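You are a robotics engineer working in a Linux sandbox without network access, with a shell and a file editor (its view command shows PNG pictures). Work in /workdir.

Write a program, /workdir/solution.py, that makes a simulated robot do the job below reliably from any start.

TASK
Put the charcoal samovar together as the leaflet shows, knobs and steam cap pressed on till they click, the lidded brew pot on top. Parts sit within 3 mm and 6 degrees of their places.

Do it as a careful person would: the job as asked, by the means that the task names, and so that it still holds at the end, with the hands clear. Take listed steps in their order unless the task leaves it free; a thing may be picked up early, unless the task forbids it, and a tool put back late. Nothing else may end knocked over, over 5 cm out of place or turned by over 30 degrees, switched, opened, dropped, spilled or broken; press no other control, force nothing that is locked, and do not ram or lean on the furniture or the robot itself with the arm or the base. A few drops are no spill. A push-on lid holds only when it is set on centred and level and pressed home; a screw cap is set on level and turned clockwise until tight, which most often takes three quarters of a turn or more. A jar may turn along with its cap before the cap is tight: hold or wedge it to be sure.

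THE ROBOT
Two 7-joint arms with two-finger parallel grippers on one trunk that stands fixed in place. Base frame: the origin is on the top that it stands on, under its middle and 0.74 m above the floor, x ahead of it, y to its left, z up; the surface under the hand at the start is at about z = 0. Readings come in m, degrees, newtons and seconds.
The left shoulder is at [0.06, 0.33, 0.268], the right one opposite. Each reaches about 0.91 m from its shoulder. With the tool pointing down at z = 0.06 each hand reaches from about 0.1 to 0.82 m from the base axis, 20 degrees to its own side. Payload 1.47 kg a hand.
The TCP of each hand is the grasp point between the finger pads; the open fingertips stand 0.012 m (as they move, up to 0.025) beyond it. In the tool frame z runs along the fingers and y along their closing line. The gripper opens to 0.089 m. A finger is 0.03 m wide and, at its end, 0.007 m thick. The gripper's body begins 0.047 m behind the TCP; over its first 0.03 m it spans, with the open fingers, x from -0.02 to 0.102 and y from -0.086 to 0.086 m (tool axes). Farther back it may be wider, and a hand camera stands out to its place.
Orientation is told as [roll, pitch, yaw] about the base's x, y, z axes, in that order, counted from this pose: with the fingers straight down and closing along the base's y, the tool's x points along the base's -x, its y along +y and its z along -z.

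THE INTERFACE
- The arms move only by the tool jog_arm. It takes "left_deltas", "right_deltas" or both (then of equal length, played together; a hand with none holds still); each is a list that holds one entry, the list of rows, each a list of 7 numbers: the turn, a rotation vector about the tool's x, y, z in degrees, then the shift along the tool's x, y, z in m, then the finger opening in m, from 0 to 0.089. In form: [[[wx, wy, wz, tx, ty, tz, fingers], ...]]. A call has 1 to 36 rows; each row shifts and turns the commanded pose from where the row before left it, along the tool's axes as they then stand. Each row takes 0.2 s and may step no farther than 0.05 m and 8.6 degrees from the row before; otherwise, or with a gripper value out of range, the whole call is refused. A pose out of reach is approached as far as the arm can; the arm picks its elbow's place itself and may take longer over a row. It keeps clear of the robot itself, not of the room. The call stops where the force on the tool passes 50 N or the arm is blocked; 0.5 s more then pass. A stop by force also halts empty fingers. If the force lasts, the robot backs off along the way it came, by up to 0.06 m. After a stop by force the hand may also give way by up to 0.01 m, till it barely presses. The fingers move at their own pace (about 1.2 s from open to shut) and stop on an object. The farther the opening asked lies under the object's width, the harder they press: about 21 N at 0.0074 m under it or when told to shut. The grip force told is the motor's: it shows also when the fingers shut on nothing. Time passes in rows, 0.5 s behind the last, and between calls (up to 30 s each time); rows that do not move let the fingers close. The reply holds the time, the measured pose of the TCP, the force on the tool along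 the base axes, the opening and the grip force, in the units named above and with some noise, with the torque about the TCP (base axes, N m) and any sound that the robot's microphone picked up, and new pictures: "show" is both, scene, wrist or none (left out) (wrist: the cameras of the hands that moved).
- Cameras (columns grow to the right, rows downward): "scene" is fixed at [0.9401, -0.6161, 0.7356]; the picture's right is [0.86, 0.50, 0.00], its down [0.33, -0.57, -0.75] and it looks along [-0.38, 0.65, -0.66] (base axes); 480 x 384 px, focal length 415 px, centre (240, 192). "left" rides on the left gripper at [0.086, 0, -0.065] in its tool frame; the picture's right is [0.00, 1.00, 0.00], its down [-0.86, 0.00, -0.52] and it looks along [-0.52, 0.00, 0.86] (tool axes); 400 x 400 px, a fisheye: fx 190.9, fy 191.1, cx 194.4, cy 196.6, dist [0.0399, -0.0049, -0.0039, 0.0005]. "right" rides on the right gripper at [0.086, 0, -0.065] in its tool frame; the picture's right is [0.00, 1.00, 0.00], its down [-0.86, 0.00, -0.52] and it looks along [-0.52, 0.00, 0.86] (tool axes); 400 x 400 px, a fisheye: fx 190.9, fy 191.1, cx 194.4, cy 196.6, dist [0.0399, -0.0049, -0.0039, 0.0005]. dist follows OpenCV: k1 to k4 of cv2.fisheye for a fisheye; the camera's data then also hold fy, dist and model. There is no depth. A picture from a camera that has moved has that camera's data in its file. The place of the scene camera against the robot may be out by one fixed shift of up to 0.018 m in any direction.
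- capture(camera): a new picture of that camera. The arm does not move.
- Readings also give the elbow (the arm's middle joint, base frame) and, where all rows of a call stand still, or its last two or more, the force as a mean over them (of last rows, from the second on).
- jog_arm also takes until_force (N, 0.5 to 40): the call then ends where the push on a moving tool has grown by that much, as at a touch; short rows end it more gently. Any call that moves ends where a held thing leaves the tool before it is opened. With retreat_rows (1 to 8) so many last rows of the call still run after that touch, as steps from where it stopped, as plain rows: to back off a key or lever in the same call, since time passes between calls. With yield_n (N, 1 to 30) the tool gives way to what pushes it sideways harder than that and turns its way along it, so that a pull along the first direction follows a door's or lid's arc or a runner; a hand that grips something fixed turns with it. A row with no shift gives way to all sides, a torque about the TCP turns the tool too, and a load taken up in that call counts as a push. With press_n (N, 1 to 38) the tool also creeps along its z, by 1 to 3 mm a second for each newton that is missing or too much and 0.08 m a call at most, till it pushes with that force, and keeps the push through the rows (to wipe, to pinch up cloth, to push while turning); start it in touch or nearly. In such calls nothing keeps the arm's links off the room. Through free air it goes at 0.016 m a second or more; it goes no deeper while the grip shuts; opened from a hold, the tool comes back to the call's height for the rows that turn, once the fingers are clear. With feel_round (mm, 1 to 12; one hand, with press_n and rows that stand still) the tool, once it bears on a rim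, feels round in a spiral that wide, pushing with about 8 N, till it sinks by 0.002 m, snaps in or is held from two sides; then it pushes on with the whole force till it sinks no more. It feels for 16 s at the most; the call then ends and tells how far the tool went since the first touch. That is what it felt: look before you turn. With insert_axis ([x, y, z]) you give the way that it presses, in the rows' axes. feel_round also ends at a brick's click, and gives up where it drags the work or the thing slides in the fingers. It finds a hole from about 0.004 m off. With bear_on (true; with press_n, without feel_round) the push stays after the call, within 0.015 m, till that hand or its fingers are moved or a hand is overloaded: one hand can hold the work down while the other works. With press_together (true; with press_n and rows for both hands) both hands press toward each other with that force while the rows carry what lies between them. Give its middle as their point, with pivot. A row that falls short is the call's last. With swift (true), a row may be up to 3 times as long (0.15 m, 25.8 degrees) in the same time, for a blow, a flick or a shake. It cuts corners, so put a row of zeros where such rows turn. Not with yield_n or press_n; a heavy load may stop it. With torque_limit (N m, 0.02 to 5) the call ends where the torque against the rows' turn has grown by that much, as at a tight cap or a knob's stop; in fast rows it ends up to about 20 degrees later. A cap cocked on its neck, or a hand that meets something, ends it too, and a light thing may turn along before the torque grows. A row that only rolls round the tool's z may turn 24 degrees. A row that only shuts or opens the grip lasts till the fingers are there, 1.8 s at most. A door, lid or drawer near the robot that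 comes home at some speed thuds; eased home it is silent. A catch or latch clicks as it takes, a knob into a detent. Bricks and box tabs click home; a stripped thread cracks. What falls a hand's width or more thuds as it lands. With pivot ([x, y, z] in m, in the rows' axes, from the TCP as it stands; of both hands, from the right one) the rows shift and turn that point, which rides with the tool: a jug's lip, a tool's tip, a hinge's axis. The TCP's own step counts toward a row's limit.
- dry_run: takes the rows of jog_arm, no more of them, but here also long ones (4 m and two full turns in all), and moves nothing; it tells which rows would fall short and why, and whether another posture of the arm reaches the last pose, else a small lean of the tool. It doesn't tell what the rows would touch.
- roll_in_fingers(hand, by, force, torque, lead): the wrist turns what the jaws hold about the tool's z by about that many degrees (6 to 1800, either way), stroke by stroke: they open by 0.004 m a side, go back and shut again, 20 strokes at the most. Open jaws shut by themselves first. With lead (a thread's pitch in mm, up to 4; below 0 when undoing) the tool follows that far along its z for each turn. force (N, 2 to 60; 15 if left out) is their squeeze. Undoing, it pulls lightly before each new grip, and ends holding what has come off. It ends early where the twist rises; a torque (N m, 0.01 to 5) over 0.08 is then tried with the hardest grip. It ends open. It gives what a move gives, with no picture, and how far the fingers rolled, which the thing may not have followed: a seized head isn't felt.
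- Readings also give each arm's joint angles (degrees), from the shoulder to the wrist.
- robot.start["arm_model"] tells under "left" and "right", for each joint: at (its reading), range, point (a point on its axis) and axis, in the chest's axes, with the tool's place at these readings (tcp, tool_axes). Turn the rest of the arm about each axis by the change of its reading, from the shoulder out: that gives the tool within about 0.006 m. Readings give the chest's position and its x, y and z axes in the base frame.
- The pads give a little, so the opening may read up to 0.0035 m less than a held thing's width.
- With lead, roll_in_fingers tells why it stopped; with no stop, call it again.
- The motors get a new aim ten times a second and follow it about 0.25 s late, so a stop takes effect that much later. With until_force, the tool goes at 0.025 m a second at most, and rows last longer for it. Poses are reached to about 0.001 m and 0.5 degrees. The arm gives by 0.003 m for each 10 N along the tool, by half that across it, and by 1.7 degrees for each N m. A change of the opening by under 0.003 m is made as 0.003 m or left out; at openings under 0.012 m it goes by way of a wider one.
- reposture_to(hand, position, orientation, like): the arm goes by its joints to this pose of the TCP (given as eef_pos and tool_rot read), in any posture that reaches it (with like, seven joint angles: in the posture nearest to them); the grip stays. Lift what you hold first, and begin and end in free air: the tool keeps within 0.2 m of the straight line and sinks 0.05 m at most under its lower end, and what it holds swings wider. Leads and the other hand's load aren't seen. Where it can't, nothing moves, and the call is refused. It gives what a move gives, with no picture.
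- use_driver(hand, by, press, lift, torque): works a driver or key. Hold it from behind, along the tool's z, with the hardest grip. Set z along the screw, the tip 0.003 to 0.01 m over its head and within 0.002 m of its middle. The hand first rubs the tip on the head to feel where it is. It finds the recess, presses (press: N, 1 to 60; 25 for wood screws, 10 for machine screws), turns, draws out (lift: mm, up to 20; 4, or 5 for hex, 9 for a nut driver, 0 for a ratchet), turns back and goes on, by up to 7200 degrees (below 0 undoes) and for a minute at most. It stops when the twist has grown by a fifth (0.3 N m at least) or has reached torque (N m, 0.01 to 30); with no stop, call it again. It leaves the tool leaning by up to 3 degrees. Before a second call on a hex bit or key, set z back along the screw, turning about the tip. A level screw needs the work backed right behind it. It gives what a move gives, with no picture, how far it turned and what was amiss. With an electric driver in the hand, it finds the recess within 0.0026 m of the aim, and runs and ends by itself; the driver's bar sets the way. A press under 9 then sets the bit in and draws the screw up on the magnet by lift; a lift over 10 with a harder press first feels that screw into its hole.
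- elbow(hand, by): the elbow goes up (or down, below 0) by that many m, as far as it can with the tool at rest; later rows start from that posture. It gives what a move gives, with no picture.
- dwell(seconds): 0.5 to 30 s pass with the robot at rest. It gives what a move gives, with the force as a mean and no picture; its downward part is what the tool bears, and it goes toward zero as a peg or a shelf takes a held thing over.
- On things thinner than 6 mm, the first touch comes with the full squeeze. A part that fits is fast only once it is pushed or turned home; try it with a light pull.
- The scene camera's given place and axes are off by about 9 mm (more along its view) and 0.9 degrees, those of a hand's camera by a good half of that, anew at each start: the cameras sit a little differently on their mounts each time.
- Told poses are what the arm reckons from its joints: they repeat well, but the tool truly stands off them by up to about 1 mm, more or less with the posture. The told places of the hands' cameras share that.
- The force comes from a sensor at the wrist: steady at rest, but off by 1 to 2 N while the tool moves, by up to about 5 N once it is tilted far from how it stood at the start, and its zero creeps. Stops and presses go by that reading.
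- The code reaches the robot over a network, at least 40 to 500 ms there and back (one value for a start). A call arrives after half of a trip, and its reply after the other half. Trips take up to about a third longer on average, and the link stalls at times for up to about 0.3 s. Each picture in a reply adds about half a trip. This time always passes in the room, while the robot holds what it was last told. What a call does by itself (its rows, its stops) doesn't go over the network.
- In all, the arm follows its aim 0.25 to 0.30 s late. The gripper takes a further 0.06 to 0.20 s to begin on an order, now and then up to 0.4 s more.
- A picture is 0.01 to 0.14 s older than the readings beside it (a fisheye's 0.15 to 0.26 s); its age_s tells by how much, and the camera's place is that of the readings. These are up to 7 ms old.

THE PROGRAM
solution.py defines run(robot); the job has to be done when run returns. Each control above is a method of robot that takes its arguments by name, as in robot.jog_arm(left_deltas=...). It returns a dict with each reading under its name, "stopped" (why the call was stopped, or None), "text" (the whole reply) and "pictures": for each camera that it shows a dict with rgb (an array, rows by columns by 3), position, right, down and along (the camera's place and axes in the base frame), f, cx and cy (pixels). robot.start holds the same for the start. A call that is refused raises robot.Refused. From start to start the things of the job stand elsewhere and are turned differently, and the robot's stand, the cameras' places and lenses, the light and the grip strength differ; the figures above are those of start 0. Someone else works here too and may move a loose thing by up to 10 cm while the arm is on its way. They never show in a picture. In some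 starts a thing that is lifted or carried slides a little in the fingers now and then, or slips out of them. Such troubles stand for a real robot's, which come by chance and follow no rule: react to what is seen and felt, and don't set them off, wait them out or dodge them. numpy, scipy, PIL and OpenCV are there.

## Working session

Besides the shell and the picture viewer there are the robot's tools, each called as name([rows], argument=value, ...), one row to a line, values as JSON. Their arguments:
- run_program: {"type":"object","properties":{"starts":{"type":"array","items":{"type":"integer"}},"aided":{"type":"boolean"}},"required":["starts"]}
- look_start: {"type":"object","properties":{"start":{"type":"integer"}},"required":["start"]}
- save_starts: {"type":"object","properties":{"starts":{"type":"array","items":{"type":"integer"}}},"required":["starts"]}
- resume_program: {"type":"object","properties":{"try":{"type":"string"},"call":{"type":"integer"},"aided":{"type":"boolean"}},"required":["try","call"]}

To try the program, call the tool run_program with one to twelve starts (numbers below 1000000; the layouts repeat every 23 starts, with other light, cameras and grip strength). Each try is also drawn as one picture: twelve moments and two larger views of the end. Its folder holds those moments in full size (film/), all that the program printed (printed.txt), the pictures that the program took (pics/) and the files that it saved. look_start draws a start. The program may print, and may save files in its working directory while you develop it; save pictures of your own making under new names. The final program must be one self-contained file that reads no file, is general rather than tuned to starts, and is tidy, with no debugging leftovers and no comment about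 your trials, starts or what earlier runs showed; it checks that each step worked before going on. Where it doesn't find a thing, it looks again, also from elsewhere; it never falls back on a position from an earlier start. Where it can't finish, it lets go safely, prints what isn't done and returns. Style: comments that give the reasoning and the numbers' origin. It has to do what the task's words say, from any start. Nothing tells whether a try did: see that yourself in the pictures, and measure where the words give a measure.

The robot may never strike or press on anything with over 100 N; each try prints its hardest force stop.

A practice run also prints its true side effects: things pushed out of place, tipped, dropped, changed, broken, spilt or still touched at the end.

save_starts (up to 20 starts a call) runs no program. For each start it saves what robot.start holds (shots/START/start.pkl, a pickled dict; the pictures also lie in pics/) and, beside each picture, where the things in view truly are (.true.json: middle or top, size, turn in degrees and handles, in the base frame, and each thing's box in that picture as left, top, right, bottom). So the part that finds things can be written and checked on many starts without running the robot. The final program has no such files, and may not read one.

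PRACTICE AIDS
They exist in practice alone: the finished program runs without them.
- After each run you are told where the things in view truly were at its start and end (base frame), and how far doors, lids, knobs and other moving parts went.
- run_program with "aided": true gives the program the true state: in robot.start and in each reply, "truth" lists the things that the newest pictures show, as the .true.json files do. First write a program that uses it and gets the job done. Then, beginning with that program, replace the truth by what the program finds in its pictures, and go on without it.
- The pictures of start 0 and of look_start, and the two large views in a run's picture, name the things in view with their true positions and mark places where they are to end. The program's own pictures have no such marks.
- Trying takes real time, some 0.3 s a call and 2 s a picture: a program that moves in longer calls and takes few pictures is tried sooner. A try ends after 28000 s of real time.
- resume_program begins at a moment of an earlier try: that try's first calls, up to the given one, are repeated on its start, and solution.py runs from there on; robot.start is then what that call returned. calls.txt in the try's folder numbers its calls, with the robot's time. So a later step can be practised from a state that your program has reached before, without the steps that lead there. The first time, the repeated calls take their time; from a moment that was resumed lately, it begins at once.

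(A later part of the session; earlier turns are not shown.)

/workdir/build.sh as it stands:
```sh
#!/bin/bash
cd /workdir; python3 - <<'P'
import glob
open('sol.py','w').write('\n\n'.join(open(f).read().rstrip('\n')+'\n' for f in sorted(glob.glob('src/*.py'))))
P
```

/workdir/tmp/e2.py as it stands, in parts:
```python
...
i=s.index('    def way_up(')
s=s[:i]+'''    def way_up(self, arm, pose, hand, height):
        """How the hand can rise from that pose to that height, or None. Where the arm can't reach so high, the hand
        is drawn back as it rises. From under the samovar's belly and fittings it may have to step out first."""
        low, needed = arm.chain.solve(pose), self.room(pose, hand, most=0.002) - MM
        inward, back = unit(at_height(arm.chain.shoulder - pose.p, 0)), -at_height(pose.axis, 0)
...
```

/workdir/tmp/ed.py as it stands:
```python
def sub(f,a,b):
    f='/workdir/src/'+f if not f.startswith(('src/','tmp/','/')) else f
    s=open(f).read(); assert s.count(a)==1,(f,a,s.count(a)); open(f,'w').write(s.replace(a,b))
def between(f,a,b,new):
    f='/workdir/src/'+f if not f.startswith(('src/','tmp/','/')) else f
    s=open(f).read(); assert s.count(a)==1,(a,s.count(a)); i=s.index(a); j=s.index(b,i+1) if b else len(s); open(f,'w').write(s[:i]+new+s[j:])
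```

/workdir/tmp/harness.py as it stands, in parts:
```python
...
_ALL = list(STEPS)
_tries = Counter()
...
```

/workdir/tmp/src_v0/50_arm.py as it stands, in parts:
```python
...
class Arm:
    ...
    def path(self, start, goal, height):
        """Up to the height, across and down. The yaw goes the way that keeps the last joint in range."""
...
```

```bash
cd /workdir; cat tmp/harness.py; cat dev.sh; cat tmp/rl.py; cat tmp/pt.py; cat tmp/sm.sh
```

```text
# ================================================================ development harness (not part of the final program)
import pickle as _pickle, time as _time, traceback as _tb
np.set_printoptions(precision=1, suppress=True, linewidth=200)
_KIND = {'ring lid': LID, 'samovar crown': CROWN, 'brew pot lid': POT_LID, 'little brew pot': POT, 'wooden grip': GRIP,
         'copper flue': FLUE, 'steam cap': CAP, 'black lid knob': KNOB, 'tap key': KEY, 'charcoal samovar': SAMOVAR,
         'samovar leaflet': LEAFLET, 'polishing board': BOARD, 'drying board': BOARD}


_real = {}
_RESUME = None
_DROP = None   # step -> how far before the seat the part is let fall, to practise the recovery
_UNTIL = 99
_ALL = list(STEPS)
_tries = Counter()


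class _Spy:
    def __init__(s, robot):
        s.r, s.Refused, s.log, s.truth, s.n, s.pics = robot, robot.Refused, [], [], 0, 0
        s.start = robot.start
        s.log.append(('start', {}, s.slim(robot.start)))
        s.t = 0

    def slim(s, r):
        r = dict(r)
        if r.get('pictures'):
            r['pictures'] = {k: {**p, 'rgb': cv2.imencode('.png', p['rgb'])[1]} for k, p in r['pictures'].items()}
        return r

    def __getattr__(s, name):
        def call(**a):
            s.n += 1
            t0 = _time.time()
            try:
                r = getattr(s.r, name)(**a)
                _real.setdefault(name, np.zeros(3))[:] += 1, _time.time() - t0, (r.get('t') or s.t) - s.t
            except s.Refused as e:
                s.log.append((name, a, str(e)))
                raise
            s.log.append((name, a, s.slim(r)))
            s.t = r.get('t') or s.t
            if name == 'capture':
                s.truth = r.get('truth') or []
                s.pics += 1
            if r.get('heard'):
                _say('HEARD', r['heard'])
            return r
        return call


_lines, _print = [], print


def _say(*a):
    _lines.append(f'[{_spy.n:4d} {_spy.t:5.0f}s] ' + ' '.join(map(str, a)))


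def print(*a):
    _say(*a)
    _print(_lines[-1])


def _vs(thing):
    """belief minus truth"""
    kind = thing.kind
    us = [u for u in _spy.truth if _KIND.get(u['name']) is kind]
    if not us:
        return 'truth?'
    mid = thing.pose([0, -0.0284, 0.075]) if kind is SAMOVAR else thing.middle
    u = min(us, key=lambda u: np.linalg.norm(u['centre'] - mid))
    txt = f"d{(mid - u['centre']) * 1e3}"
    if kind is GRIP:
        return txt + f" yaw{(bearing(thing.pose.axis) - u['yaw']) % 180 - 90:.1f} tilt {90 - angle(thing.pose.axis, Z):.1f}"
    tl = angle(thing.pose.axis, Z)
    if tl > 0.1 or u['tilt']:
        txt += f" tilt {tl:.1f}/{u['tilt']}"
    if kind.period:
        txt += f" yaw{(bearing(thing.pose.R[:, 0]) - u['yaw'] + kind.period / 2) % kind.period - kind.period / 2:.1f}"
    return txt


def _wrap(owner, name, after):
    get = (lambda: globals()[name]) if owner is None else (lambda: getattr(owner, name))
    f = get()
    static = owner is not None and isinstance(owner.__dict__[name], staticmethod)

    def g(*a, **k):
        r = f(*a, **k)
        try:
            after(r, *a, **k)
        except Exception as e:
            print('harness', name, repr(e))
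        return r
    if owner is None:
        globals()[name] = g
    else:
        setattr(owner, name, staticmethod(g) if static else g)


_lean = lambda R: round(angle(R[:, 2], -Z))
_last = {}
_wrap(Job, 'bears_out', lambda r, s, v, o: _last.update(b=[np.round(support(t, v, h), 2).tolist() for t, h in ((s, o), (Thing(FITTINGS, s.pose), o + [s]))]))
_wrap(Job, 'calibrate', lambda r, j, arm: _say('calibrated', arm.name, arm.camera.mount.p * 1e3, turn_of(arm.camera.mount.R), _last['b'], _vs(j.scene.samovar)))
_wrap(Job, 'take_bearings', lambda r, j: [_say('  ', t.kind.name, t.middle * 1e3, 'tilt', round(angle(t.pose.axis, Z)), 'yaw', round(bearing(t.pose.R[:, 0]))) for t in j.scene.things()])
_wrap(None, 'examine', lambda r, g, v, o, gr: _say('examine', g.kind.name, r[0].middle * 1e3, 'merit %.2f' % r[1], _vs(r[0])))
_wrap(Job, 'seek', lambda r, j, *a: _say('SOUGHT', r.kind.name, r.middle * 1e3))
_wrap(Job, 'refind_samovar', lambda r, j: _say('REFOUND', j.scene.samovar.pose.p * 1e3, _last['b'], _vs(j.scene.samovar)))
_wrap(Job, 'choose', lambda r, j, *a: _say('NO PLAN') if not r[1] else _say('plan', r[0].kind.name, 'ASIDE tilt %d' % angle(r[1].placing.pose.axis, Z) if r[2] else 'seat', r[1].arm.name, 'cost %.1f' % r[1].cost, 'lean', _lean((r[0].pose @ r[1].grasp.pose).R), _lean((r[1].placing.pose @ r[1].grasp.pose).R), 'w', r[1].grasp.width * 1e3, 'open', round(r[1].opening * 1e3), round(r[1].placing.opening * 1e3), 'gcost %.2f' % r[1].grasp.cost))
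_wrap(None, 'plan_shove', lambda r, s, a, p: _say('SHOVE', p.kind.name, r[0].name, 'lean', _lean(r[1].R), r[2] * 1e3))
_wrap(Job, 'take', lambda r, j, p, pl: _say('  taken', 'w %.1f' % (pl.arm.width * 1e3), 'grip', pl.arm.read('gripper_force'), 'hover', _vs(p)))
_wrap(None, 'find_load', lambda r, h, v, o, l: _say('  load' if l else '  rest', 'share %.2f' % r[1], 'moved', (r[0].middle - h.middle) @ v.tool.R * 1e3, turn_of(r[0].pose.R @ h.pose.R.T) @ v.tool.R, _vs(r[0])))
_wrap(Job, 'track_samovar', lambda r, j, v, o: _say('  track', r, _last['b'], _vs(j.scene.samovar)))
_wrap(Arm, 'move', lambda r, a, g, step=0.03, touch=None: r and _say('    touch', touch, 'short by', (a.pose.p - g.p) * 1e3, 'F', a.read('ft_force')))
_wrap(Job, 'sits', lambda r, j, p, s: difference(p, j.seat_of(s))[0] < 0.02 and _say('  sits', r, j.scene.samovar.pose.R.T @ (p.middle - j.seat_of(s)(p.kind.middle)) * 1e3, 'deg %.1f' % difference(p, j.seat_of(s))[1], _vs(p)))
_wrap(Job, 'advance', lambda r, j, s: s in j.done and _say('DONE', s.kind.name, 'cpu %.0f' % _time.process_time()))
_wrap(Job, 'check_over', lambda r, j: _say('CHECKED'))
_wrap(Job, 'review', lambda r, j: [_say('   REVIEW', t.kind.name, t.middle * 1e3, 'tilt', round(angle(t.pose.axis, Z))) for t in j.scene.loose])
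_wrap(Job, 'put_aside', lambda r, j, a, d: _say('  put aside', j.scene.loose[-1].middle * 1e3, 'tilt', round(angle(j.scene.loose[-1].pose.axis, Z))))
_wrap(Arm, 'press_down', lambda r, a, f: [_say('     press', np.array(x[a.name + '_eef_pos']) * 1e3, np.array(x[a.name + '_ft_force']), x['stopped'] or '') for x in (l[2] for l in _spy.log[_last['p']:])])
_wrap(Arm, 'move', lambda r, *a, **k: _last.update(p=len(_spy.log) - 1))
_KINDS = {k.name: k for k in (*_KIND.values(), FIXTURES)}
_pack = lambda t: (t.kind.name, t.pose.p, t.pose.R)
_unpack = lambda d: Thing(_KINDS[d[0]], Pose(*d[1:]))
_marks = {}
_advance, _bearings = Job.advance, Job.take_bearings


def _adv(j, step):
    s = j.scene
    _marks[_spy.n] = dict(fixed=[_pack(t) for t in (s.samovar, s.leaflet, s.fixtures, *s.boards)], loose=[_pack(t) for t in s.loose], placed=[_pack(t) for t in s.placed],
                          arms=[(a.camera.mount.p, a.camera.mount.R, a.opening) for a in j.arms], surveys=j.surveys, done=[_ALL.index(d) for d in j.done], shaken=j.shaken)
    _say('-- step', _ALL.index(step), step.kind.name)
    _tries[step] += 1
    if _ALL.index(step) > _UNTIL:
        raise RuntimeError('enough')
    if _DROP is not None and _tries[step] > 12:
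        _say('SKIPPED', step.kind.name, [(u['centre'], u['tilt']) for u in _spy.truth if _KIND.get(u['name']) is step.kind])
        if step.kind in (FLUE, LID, CROWN, POT):
            raise RuntimeError('enough')
        STEPS.remove(step)
        j.doubts = 0
        return
    return _advance(j, step)


def _restore(j):
    m, s = _pickle.load(open(_RESUME[0], 'rb'))[_RESUME[1]], j.scene
    s.samovar, s.leaflet, s.fixtures, *s.boards = map(_unpack, m['fixed'])
    s.loose = list(map(_unpack, m['loose']))
    s.set_placed(list(map(_unpack, m['placed'])))
    j.done, j.shaken = {_ALL[k]: p for k, p in zip(m.get('done', range(11)), s.placed)}, m.get('shaken', False)
    j.surveys, _spy.n = m['surveys'], _RESUME[1]
    for a, (p, R, o) in zip(j.arms, m['arms']):
        a.camera.mount, a.opening = Pose(p, R), o


_line_up = Job.line_up


def _lu(j, arm, step):
    if _DROP and (back := _DROP.pop(_ALL.index(step), None)) is not None:
        dest = onto(j.scene, arm.load, j.seat_of(step))
        tool, _ = j.aim(arm, dest)
        j.travel(arm, tool.shifted(Z * dest.rise + back * unit(at_height(arm.pose.p - tool.p, 0))))
        arm.set_opening(min(arm.width + 0.012, WIDE))
        arm.link.call('dwell', seconds=1.5)
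        arm.set_opening(0)
        arm.look()
        _say('DROPPED', step.kind.name, 'from', j.scene.samovar.pose.inv(arm.held.middle) * 1e3, 'to',
             [(j.scene.samovar.pose.inv(u['centre']) * 1e3, u['tilt']) for u in _spy.truth if _KIND.get(u['name']) is step.kind])
        raise Trouble('dropped for practice')
    return _line_up(j, arm, step)


Job.line_up = _lu
Job.advance = _adv
Job.take_bearings = lambda j: _restore(j) if _RESUME else _bearings(j)
_run = run


def run(robot):
    global _spy
    _spy = _Spy(robot)
    try:
        _run(_spy)
    except Exception:
        print(_tb.format_exc())
    finally:
        _say('END', _real, 'pictures', _spy.pics, 'cpu %.0f' % _time.process_time())
        if type(robot).__name__ != 'Replay':
            open('say.txt', 'w').write('\n'.join(_lines) + '\n')
            _pickle.dump(_spy.log, open('log.pkl', 'wb'))
            _pickle.dump(_marks, open('marks.pkl', 'wb'))
#!/bin/bash
cd /workdir; ./build.sh; cat sol.py tmp/harness.py > solution.py
"""a logged run: views, scene at a checkpoint"""
from dd import *
import sol
KINDS={k.name:k for k in (*KIND.values(),FIXTURES)}
class Run:
    def __init__(s,run):
        s.dir=glob.glob(f'/workdir/runs/{run}*')[0]; s.L=pickle.load(open(s.dir+'/log.pkl','rb')); s.M=pickle.load(open(s.dir+'/marks.pkl','rb'))
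        import re; m=re.findall(r"^_RESUME = \(.*, (\d+)\)",open(s.dir+'/solution.py').read(),re.M)
        if m: s.L=[s.L[0]]*int(m[-1])+s.L
    def reading(s,n):
        while isinstance(s.L[n][2],str) or s.L[n][0]=='capture': n-=1
        return s.L[n][2]
    def job(s,n):
        """state at the last checkpoint before call n, readings of call n"""
        class R: start=s.L[0][2]
        j=Job(R); m=s.M[max(k for k in s.M if k<=n)] if any(k<=n for k in s.M) else s.M[min(s.M)]; sc=j.scene; un=lambda d:Thing(KINDS[d[0]],Pose(*d[1:]))
        sc.samovar,sc.leaflet,sc.fixtures,*sc.boards=map(un,m['fixed']); sc.loose=list(map(un,m['loose'])); sc.set_placed(list(map(un,m['placed'])))
        for a,(p,Rm,o) in zip(j.arms,m['arms']): a.camera.mount,a.opening=Pose(p,Rm),o
        j.link.reading=s.reading(n); s.j=j; return j
    def view(s,n):
        h=s.L[n][1]['camera']; p=dict(s.L[n][2]['pictures'][h]); p['rgb']=cv2.imdecode(p['rgb'],1); l=s.reading(n)
        return View(p,next(a for a in s.j.arms if a.name==h).camera,tool_of(l,h),l[h+'_grip_width'])
    def views(s,n,count):
        return [s.view(k) for k in [k for k in range(n+1) if s.L[k][0]=='capture'][-count:]]
    def truth(s,n,kind):
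        return [u for u in s.L[n][2].get('truth',[]) if KIND.get(u['name']) is kind]
def whole(v,things,n=600):
    im=cv2.resize(v.rgb,(n,n),interpolation=cv2.INTER_CUBIC)
    for t in things: dots(im,(outline(t,v,[o for o in things if o is not t])[1]+.5)*n/400-.5)
    return im
"""offline planner test"""
from dd import *
import time,json,types
class FakeLink:
    def __init__(s,st): s.reading=pickle.load(open(f'shots/{st}/start.pkl','rb'))
def setpose(arm,pose,w=None):
    r=arm.link.reading; r[arm.name+'_eef_pos']=pose.p; r[arm.name+'_tool_rot']=Rotation.from_matrix(pose.R@DOWN).as_euler('xyz',degrees=True)
    q=arm.chain.solve(pose); r[arm.name+'_joint angles']=q
    if w is not None: r[arm.name+'_grip_width']=w
def drop(t,sc):
    t.pose=t.pose.shifted(-Z*(t.cloud[:,2]-sc.ground(t.cloud)).min()); 
    if not t.kind.period: t.pose=spun(t,bearing(t.pose.R[2])).pose
F=pickle.load(open('tmp/found.pkl','rb')); 
def scene_of(st,rng):
    T={}
    for c in ['scene','left','right']:
        for t in json.load(open(f'shots/{st}/pics/000_{c}.true.json'))['things']: T.setdefault(t['name'],{})[tuple(t['centre'])]=t
    T={n:list(v.values()) for n,v in T.items()}; sc=Scene(); sc.samovar=Thing(SAMOVAR,tpose(T['charcoal samovar'][0])); sc.leaflet=Thing(LEAFLET,tpose(T['samovar leaflet'][0]))
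    y=sc.samovar.pose.p[1]
    pb=tpose(T['polishing board'][0]) if 'polishing board' in T else Pose([.54,y-.28,0],turn(Z*90))
    db=tpose(T['drying board'][0]) if 'drying board' in T else Pose([.54,pb.p[1]+.55,0],turn(Z*90))
    if st in F and st not in(1,15):
        for n,p,R in F[st]:
            if n=='polishing board': pb=Pose(p,R)
            if n=='drying board': db=Pose(p,R)
    sc.boards=[Thing(BOARD,pb),Thing(BOARD,db)]; sc.fixtures=Thing(FIXTURES,pb)
    for n,L in T.items():
        k=KIND[n]
        if k in(SAMOVAR,LEAFLET,BOARD): continue
        for u in L:
            t=Thing(k,tpose(u))
            if u['tilt']>3 and k is not GRIP:
                R=turn((heading(rng.uniform(0,360)) if k is not KEY else t.pose.R[:,0]*rng.choice([-1,1]))*u['tilt'])@t.pose.R; t.pose=Pose(u['centre']-R@k.middle,R); drop(t,sc)
            else: drop(t,sc)
            sc.loose.append(t)
    return sc
def lean(R): return angle(R[:,2],-Z)
def play(st,seed=0,mod=None,sc=None):
    rng=np.random.default_rng(seed*100+st); sc=sc or scene_of(st,rng); link=FakeLink(st); out=[]; ok=True
    job=Job.__new__(Job); job.link=link; job.scene=sc; job.detours=0; arms=job.arms=[Arm(link,n) for n in('left','right')]
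    for a in arms: setpose(a,a.berth)
    if mod: mod(sc,rng)
    def go(arm,goal,op):
        try: plan_route(sc,arm,goal,op)
        except Trouble:
            out.append('NOROUTE'); pickle.dump(([(t.kind.name,t.pose) for t in sc.things()],len(sc.placed),arm.name,arm.pose,arm.width,arm.load and (arm.load.kind.name,arm.load.pose),goal,op),open(f'tmp/noroute{st}.pkl','wb'))
        setpose(arm,goal,None if arm.load else op)
    job.go=go
    for a in arms: a.look=lambda:None
    def locate(kind,near):
        part=min((p for p in sc.loose if p.kind is kind),key=lambda p:np.linalg.norm(p.middle-near))
        V=job.look_at(part.middle,.13+kind.radius,3,(58,45,72),part)
        if len(V)<3: out.append(f'V{len(V)}')
        return part
    job.locate=locate
    for step in STEPS:
        t0=time.time()
        for k in range(6):
            job.detours=k; mine=part=locate(step.kind,job.seat_of(step).p)
            part,plan,dest=job.choose(part,step)
            if not plan: out.append(f'{part.kind.name} STUCK t{angle(part.pose.axis,Z):.0f}'); ok=False; break
            how=('N>' if part is not mine else 'R>') if dest else ''; rise=(dest or onto(sc,part,job.seat_of(step))).rise
            pick=part.pose@plan.grasp.pose; put=plan.placing.pose@plan.grasp.pose; arm=plan.arm
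            out.append(f"{how}{part.kind.name[-4:]}:{arm.name[0]}{plan.cost:.1f}/{lean(pick.R):.0f}/{lean(put.R):.0f}"+(f"/t{angle(plan.placing.pose.axis,Z):.0f}" if how else '')+('E' if abs(plan.grasp.pose.R[2,1])>.9 else ''))
            job.travel(arm,pick.shifted(-HOVER*pick.axis),plan.opening); sc.loose.remove(part); arm.load=Thing(part.kind,plan.grasp.pose.inv); setpose(arm,pick.shifted(Z*LIFT),plan.grasp.width)
            job.travel(arm,put.shifted(Z*rise)); arm.load=None; setpose(arm,put.shifted(-HOVER*put.axis),plan.placing.opening)
            part.pose=plan.placing.pose; sc.loose.append(part)
            if not dest: break
            tl=angle(part.pose.axis,Z)
            if tl<30 or(tl>150 and part.kind.reversible): part.pose=turned_about_middle(part,swing(part.pose.axis,Z*np.sign(part.pose.axis[2]))).pose
            elif tl>100: part.pose=turned_about_middle(part,swing(part.pose.axis,unit(at_height(part.pose.axis,-0.12 if part.kind is CAP else 0.1)))).pose
            drop(part,sc)
        else: out.append('LOOP'); ok=False
        part=mine; part.pose=job.seat_of(step)
        if step.kind in(CAP,KNOB):
            arm,tool=plan_press(sc,arms,part); job.travel(arm,tool.shifted(Z*.02),0); out.append(f'P{lean(tool.R):.0f}')
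        else:
            V=job.look_at(part.middle,.13+part.kind.radius,2,(45,58,35),part)
        sc.loose.remove(part); sc.set_placed(sc.placed+[part])
        if time.time()-t0>12: out.append(f'[{time.time()-t0:.0f}s]')
    job.park(arms)
    print(st,'OK' if ok else 'FAIL',sc.samovar.pose.p[:2],' '.join(out),flush=True)
if __name__=='__main__':
    for st in map(int,sys.argv[1:]): play(st)
#!/bin/bash
# short account of runs: only what is out of the ordinary
for d in "$@"; do echo "== $d"; grep -E "DROPPED|SKIPPED|SHOVE|NO PLAN|Trying|Giving|HEARD|SOUGHT|REFOUND|REVIEW|ASIDE|sits False|track False|touch 8|Traceback|Error|no click|not clear|END|harness" $d/say.txt | cut -c1-150 | awk '/HEARD snap/{n++; next} {print} END{print "snaps", n}'; done
```

```bash
cd /workdir; ls runs/036_start106 runs/036_start106/film; cat runs/036_start106/printed.txt; sed -n '560,645p' runs/036_start106/calls.txt | cut -c1-220
```

```text
runs/036_start106:
calls.txt
film
film.png
pics
printed.txt
solution.py

runs/036_start106/film:
00_0s.png
01_37s.png
02_131s.png
03_192s.png
04_302s.png
05_429s.png
06_655s.png
07_901s.png
08_1117s.png
09_1308s.png
10_1614s.png
11_1801s.png
Trying again: the wooden grip slipped out of the fingers.
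Trying again: the steam cap slipped out of the fingers.
The lid knob was pressed hard, but no click was heard.
560 1325.0 s capture
561 1328.3 s jog_arm
562 1330.1 s jog_arm
563 1330.4 s capture
564 1332.6 s jog_arm
565 1336.4 s jog_arm
566 1339.3 s reposture_to
567 1340.7 s jog_arm
568 1341.0 s capture
569 1343.3 s jog_arm
570 1346.2 s jog_arm
571 1346.6 s capture
572 1348.7 s jog_arm
573 1350.0 s jog_arm
574 1351.4 s jog_arm
575 1353.4 s jog_arm
576 1354.7 s jog_arm
577 1356.1 s jog_arm
578 1357.4 s jog_arm
579 1358.7 s jog_arm
580 1360.6 s jog_arm
581 1362.0 s jog_arm
582 1363.3 s jog_arm
583 1364.6 s jog_arm
584 1365.9 s jog_arm
585 1367.7 s jog_arm
586 1369.0 s jog_arm
587 1370.3 s jog_arm
588 1371.7 s jog_arm
589 1373.0 s jog_arm
590 1375.1 s jog_arm
591 1376.6 s jog_arm
592 1377.9 s jog_arm
593 1379.2 s jog_arm
594 1380.5 s jog_arm
595 1382.5 s jog_arm
596 1384.0 s jog_arm
597 1385.3 s jog_arm
598 1386.7 s jog_arm
599 1388.0 s jog_arm
600 1389.8 s jog_arm
601 1391.4 s jog_arm
602 1392.7 s jog_arm
603 1394.0 s jog_arm
604 1395.3 s jog_arm
605 1397.2 s jog_arm
606 1398.7 s jog_arm
607 1400.0 s jog_arm
608 1401.8 s jog_arm
609 1403.5 s jog_arm
610 1404.8 s jog_arm
611 1406.2 s jog_arm
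612 1407.5 s jog_arm
613 1410.4 s jog_arm
614 1411.9 s jog_arm
615 1414.2 s jog_arm
616 1417.3 s jog_arm
617 1419.0 s jog_arm
618 1421.5 s reposture_to
619 1423.7 s jog_arm
620 1425.0 s jog_arm
621 1426.4 s jog_arm
622 1427.7 s jog_arm
623 1430.8 s jog_arm
624 1432.1 s jog_arm
625 1433.4 s jog_arm
626 1434.7 s jog_arm
627 1436.1 s jog_arm
628 1437.4 s jog_arm
629 1438.7 s jog_arm
630 1440.0 s jog_arm
631 1441.4 s jog_arm
632 1442.7 s jog_arm
633 1444.0 s jog_arm
634 1445.3 s jog_arm
635 1446.6 s jog_arm
636 1448.5 s jog_arm
637 1450.6 s jog_arm
638 1452.2 s jog_arm
639 1454.5 s jog_arm
640 1457.0 s reposture_to
641 1460.9 s reposture_to
642 1461.3 s capture
643 1465.3 s reposture_to
644 1465.7 s capture
645 1469.0 s reposture_to
```

```bash
cd /workdir; cat runs/036_start112/printed.txt | head -30; sed -n '120,215p' runs/036_start112/calls.txt | cut -c1-200; ls runs/036_start112/pics | head -120 | tr '\n' ' '
```

```text
Trying again: the wooden grip slipped out of the fingers.
Trying again: the wooden grip is not where it seemed to be.
Trying again: the wooden grip is not found.
Trying again: the wooden grip is not where it seemed to be.
Trying again: the wooden grip is not where it seemed to be.
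Trying again: the wooden grip is not where it seemed to be.
Trying again: the wooden grip is not found.
Trying again: the wooden grip is not found.
Trying again: the wooden grip is not found.
Trying again: the wooden grip is not where it seemed to be.
Trying again: the wooden grip is not where it seemed to be.
Trying again: the wooden grip is not where it seemed to be.
Trying again: the wooden grip is not found.
Trying again: the wooden grip is not where it seemed to be.
Trying again: the wooden grip is not found.
Trying again: the wooden grip is not where it seemed to be.
Trying again: the wooden grip is not found.
Trying again: the wooden grip is not where it seemed to be.
Trying again: the wooden grip is not where it seemed to be.
Trying again: the wooden grip is not found.
Trying again: the wooden grip is not found.
Trying again: the wooden grip is not where it seemed to be.
Trying again: the wooden grip is not found.
Trying again: the wooden grip is not where it seemed to be.
Trying again: the wooden grip is not where it seemed to be.
Trying again: the wooden grip is not where it seemed to be.
Trying again: the wooden grip is not found.
Trying again: the wooden grip is not found.
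Trying again: the wooden grip is not where it seemed to be.
Giving up: too many tries. Not in place: wooden grip, tap key, flue, ring lid, steam cap, lid knob, lid knob, crown, brew pot, pot lid
120 280.1 s jog_arm
121 282.6 s reposture_to
122 287.6 s jog_arm
123 287.8 s capture
124 293.1 s jog_arm
125 294.9 s reposture_to
126 295.2 s capture
127 297.9 s reposture_to
128 298.2 s capture
129 300.0 s reposture_to
130 300.3 s capture
131 302.1 s reposture_to
132 302.4 s capture
133 305.0 s reposture_to
134 305.2 s capture
135 307.6 s reposture_to
136 307.9 s capture
137 317.6 s reposture_to
138 321.2 s reposture_to
139 321.5 s capture
140 324.2 s reposture_to
141 324.5 s capture
142 326.3 s reposture_to
143 326.6 s capture
144 328.4 s reposture_to
145 328.6 s capture
146 331.4 s reposture_to
147 331.6 s capture
148 334.1 s reposture_to
149 334.3 s capture
150 343.9 s reposture_to
151 347.9 s jog_arm
152 348.2 s capture
153 349.9 s jog_arm
154 352.9 s reposture_to
155 356.9 s jog_arm
156 357.1 s capture
157 358.9 s jog_arm
158 362.6 s reposture_to
159 366.7 s jog_arm
160 366.9 s capture
161 371.1 s jog_arm
162 372.9 s reposture_to
163 373.2 s capture
164 375.2 s reposture_to
165 375.5 s capture
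166 378.1 s reposture_to
167 378.4 s capture
168 380.2 s reposture_to
169 380.4 s capture
170 382.2 s reposture_to
171 382.5 s capture
172 385.2 s reposture_to
173 385.4 s capture
174 394.2 s reposture_to
175 398.2 s reposture_to
176 398.5 s capture
177 400.9 s reposture_to
178 401.2 s capture
179 403.8 s reposture_to
180 404.0 s capture
181 405.9 s reposture_to
182 406.1 s capture
183 407.9 s reposture_to
184 408.2 s capture
185 410.9 s reposture_to
186 411.2 s capture
187 421.5 s reposture_to
188 427.2 s jog_arm
189 427.5 s capture
190 429.5 s jog_arm
191 433.2 s reposture_to
192 438.2 s jog_arm
193 438.4 s capture
194 440.4 s jog_arm
195 443.7 s reposture_to
196 448.7 s jog_arm
197 449.0 s capture
198 453.2 s jog_arm
199 455.9 s reposture_to
200 456.1 s capture
201 459.3 s reposture_to
202 459.6 s capture
203 462.1 s reposture_to
204 462.4 s capture
205 464.3 s reposture_to
206 464.5 s capture
207 466.4 s reposture_to
208 466.6 s capture
209 469.4 s reposture_to
210 469.6 s capture
211 478.5 s reposture_to
212 482.0 s reposture_to
213 482.3 s capture
214 485.0 s reposture_to
215 485.2 s capture
000_left.json 000_left.png 000_right.json 000_right.png 000_scene.json 000_scene.png 004_left.json 004_left.png 006_left.json 006_left.png 009_left.json 009_left.png 011_left.json 011_left.png 013_left.json 013_left.png 016_left.json 016_left.png 019_left.json 019_left.png 021_left.json 021_left.png 024_left.json 024_left.png 026_left.json 026_left.png 029_left.json 029_left.png 033_right.json 033_right.png 036_right.json 036_right.png 038_right.json 038_right.png 040_right.json 040_right.png 043_right.json 043_right.png 045_right.json 045_right.png 048_right.json 048_right.png 051_right.json 051_right.png 053_right.json 053_right.png 055_right.json 055_right.png 058_right.json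 058_right.png 062_right.json 062_right.png 068_right.json 068_right.png 073_right.json 073_right.png 079_right.json 079_right.png 083_right.json 083_right.png 089_right.json 089_right.png 091_right.json 091_right.png 1000_right.json 1000_right.png 1002_right.json 1002_right.png 1005_right.json 1005_right.png 1007_right.json 1007_right.png 1009_right.json 1009_right.png 1011_right.json 1011_right.png 1013_right.json 1013_right.png 1015_right.json 1015_right.png 1018_left.json 1018_left.png 1020_left.json 1020_left.png 1022_left.json 1022_left.png 1024_left.json 1024_left.png 1026_left.json 1026_left.png 1028_left.json 1028_left.png 1031_left.json 1031_left.png 1035_left.json 1035_left.png 1039_left.json 1039_left.png 1042_left.json 1042_left.png 1044_left.json 1044_left.png 1046_left.json 1046_left.png 1048_left.json 1048_left.png 104_right.json 104_right.png 1050_left.json 1050_left.png 1052_left.json 1052_left.png 1056_right.json 1056_right.png 1058_right.json 1058_right.png 1060_right.json 1060_right.png 1062_right.json 1062_right.png 
```

```bash
cd /workdir; ls runs/036_start106/pics/*.png | xargs -n1 basename | sort -n | tr '\n' ' '; cat > tmp/sheet2.py <<'EOF'
import sys, cv2, numpy as np
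# usage: out cols size crop(x0,y0,x1,y1 or -) files...
out, cols, n, crop = sys.argv[1], int(sys.argv[2]), int(sys.argv[3]), sys.argv[4]
ims=[]
for f in sys.argv[5:]:
    im=cv2.imread(f)
    if crop!='-':
        x0,y0,x1,y1=map(int,crop.split(',')); im=im[y0:y1,x0:x1]
    im=cv2.resize(im,(n,int(n*im.shape[0]/im.shape[1])),interpolation=cv2.INTER_CUBIC)
    cv2.putText(im,f.split('/')[-1][:-4],(4,16),0,0.5,(0,255,255),1); ims.append(im)
h=max(i.shape[0] for i in ims); ims=[np.pad(i,((0,h-i.shape[0]),(0,0),(0,0))) for i in ims]
while len(ims)%cols: ims.append(np.zeros_like(ims[0]))
cv2.imwrite(out,np.vstack([np.hstack(ims[i:i+cols]) for i in range(0,len(ims),cols)]))
EOF
```

```text
000_left.png 000_right.png 000_scene.png 004_left.png 006_left.png 009_left.png 011_left.png 014_left.png 016_left.png 020_left.png 022_left.png 025_left.png 028_left.png 030_left.png 034_right.png 037_right.png 039_right.png 042_right.png 044_right.png 047_right.png 049_right.png 052_right.png 054_right.png 057_right.png 059_right.png 063_right.png 068_right.png 073_right.png 080_right.png 085_right.png 090_right.png 093_right.png 105_right.png 110_right.png 115_right.png 119_right.png 124_right.png 130_right.png 137_right.png 145_right.png 149_right.png 154_right.png 158_right.png 163_right.png 169_right.png 173_right.png 178_right.png 181_right.png 193_right.png 197_right.png 201_right.png 206_right.png 210_right.png 216_right.png 220_right.png 225_right.png 228_right.png 241_right.png 246_right.png 250_right.png 254_right.png 258_right.png 264_right.png 267_right.png 271_right.png 273_right.png 282_right.png 286_right.png 292_left.png 296_left.png 301_left.png 306_left.png 309_left.png 315_left.png 318_left.png 327_left.png 331_left.png 336_left.png 341_right.png 345_right.png 350_right.png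 355_right.png 359_right.png 366_right.png 368_right.png 370_right.png 372_right.png 374_right.png 376_right.png 378_right.png 380_right.png 382_right.png 387_right.png 391_right.png 395_right.png 400_right.png 404_right.png 408_right.png 412_right.png 416_right.png 421_right.png 425_right.png 429_right.png 433_right.png 439_right.png 442_right.png 447_right.png 458_left.png 462_left.png 466_left.png 472_left.png 475_left.png 480_left.png 490_left.png 494_left.png 498_left.png 503_left.png 506_left.png 512_left.png 514_left.png 553_right.png 557_right.png 561_right.png 566_right.png 570_right.png 576_right.png 578_right.png 601_right.png 605_right.png 610_right.png 615_right.png 618_right.png 623_right.png 626_right.png 699_left.png 701_left.png 703_left.png 706_left.png 709_left.png 714_left.png 716_left.png 725_left.png 727_left.png 732_left.png 736_left.png 740_left.png 745_left.png 749_left.png 754_left.png 756_left.png 765_left.png 767_left.png 771_left.png 775_left.png 779_left.png 784_left.png 787_left.png 792_left.png 794_left.png 803_left.png 805_left.png 810_left.png 814_left.png 818_left.png 822_left.png 826_left.png 830_left.png 833_left.png 836_left.png 
```

```bash
cd /workdir; P=runs/036_start106/pics; ./py tmp/sheet2.py tmp/a.png 4 400 - $P/{601,605,610,615,618,623,626}_right.png $P/{699,701,703,706,709,714,716,725,727,732}_left.png $P/{749,754,756}_left.png
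```

```text
(no output)
```

View /workdir/tmp/a.png

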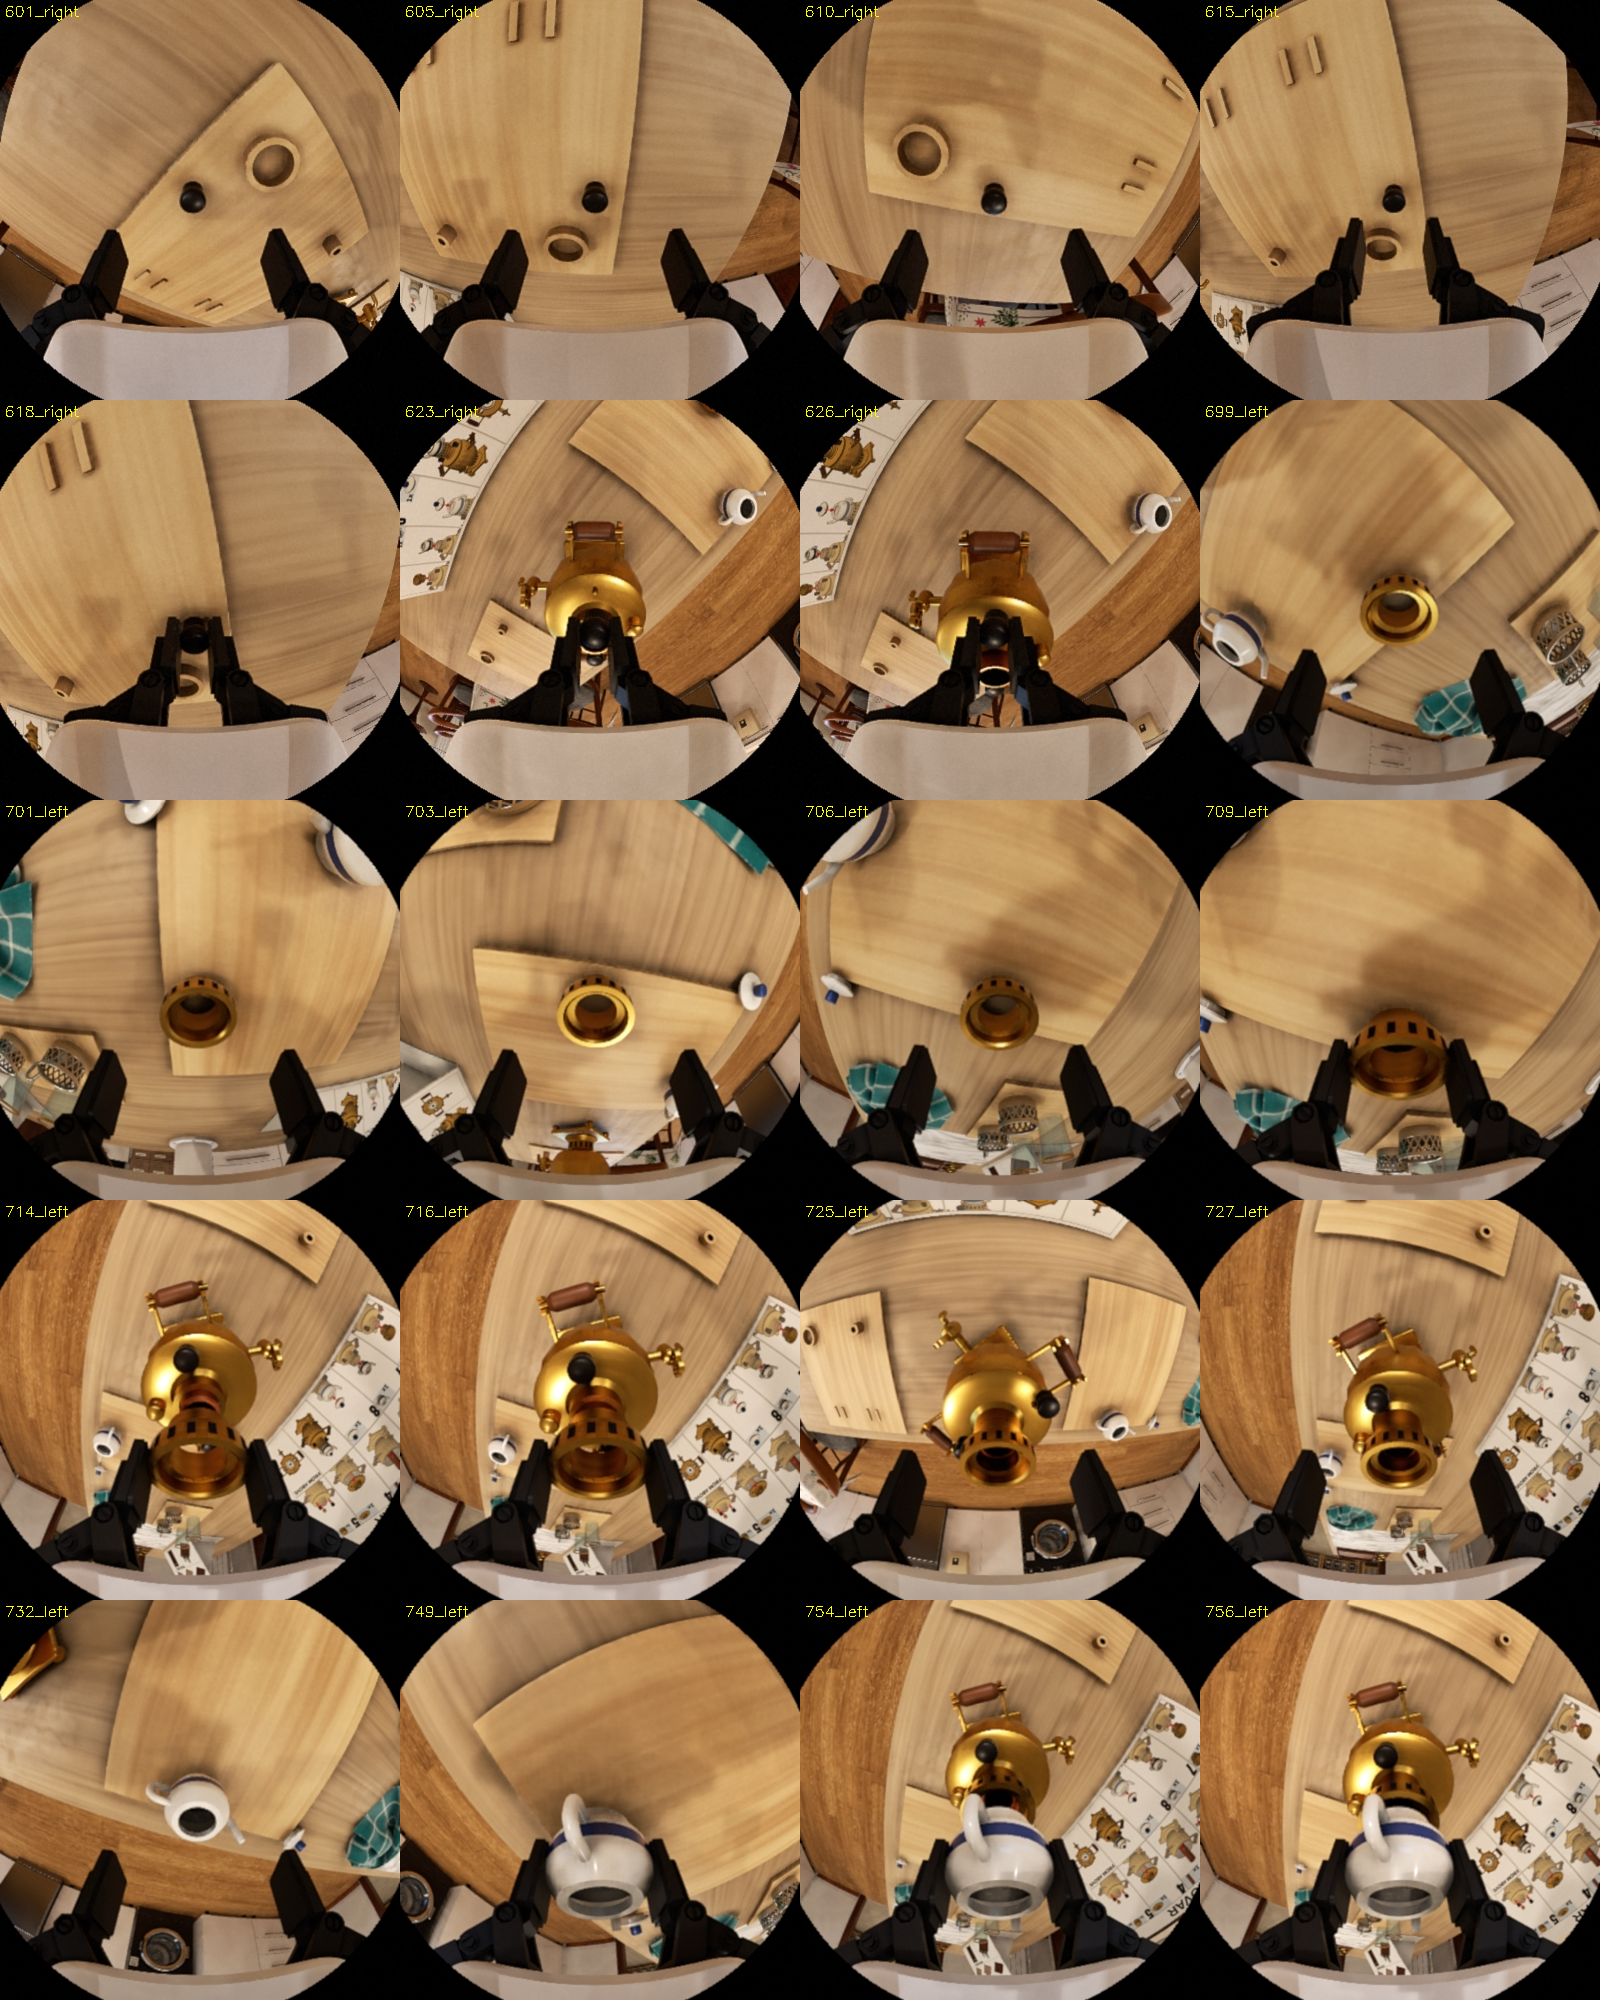

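```bash
cd /workdir; ./py - <<'EOF'
import sys; sys.path.insert(0,'tmp')
from ed import *
sub('tmp/harness.py', "_UNTIL = 99\n", "_UNTIL = 99\n_MAXTRIES = 99\n")
sub('tmp/harness.py', "    if _ALL.index(step) > _UNTIL:\n", "    if _ALL.index(step) > _UNTIL or _tries[step] > _MAXTRIES:\n")
EOF
./dev.sh; echo "_MAXTRIES = 6" >> solution.py; echo "_UNTIL = 8" >> solution.py; tail -3 solution.py
```

```text
            _pickle.dump(_marks, open('marks.pkl', 'wb'))
_MAXTRIES = 6
_UNTIL = 8
```

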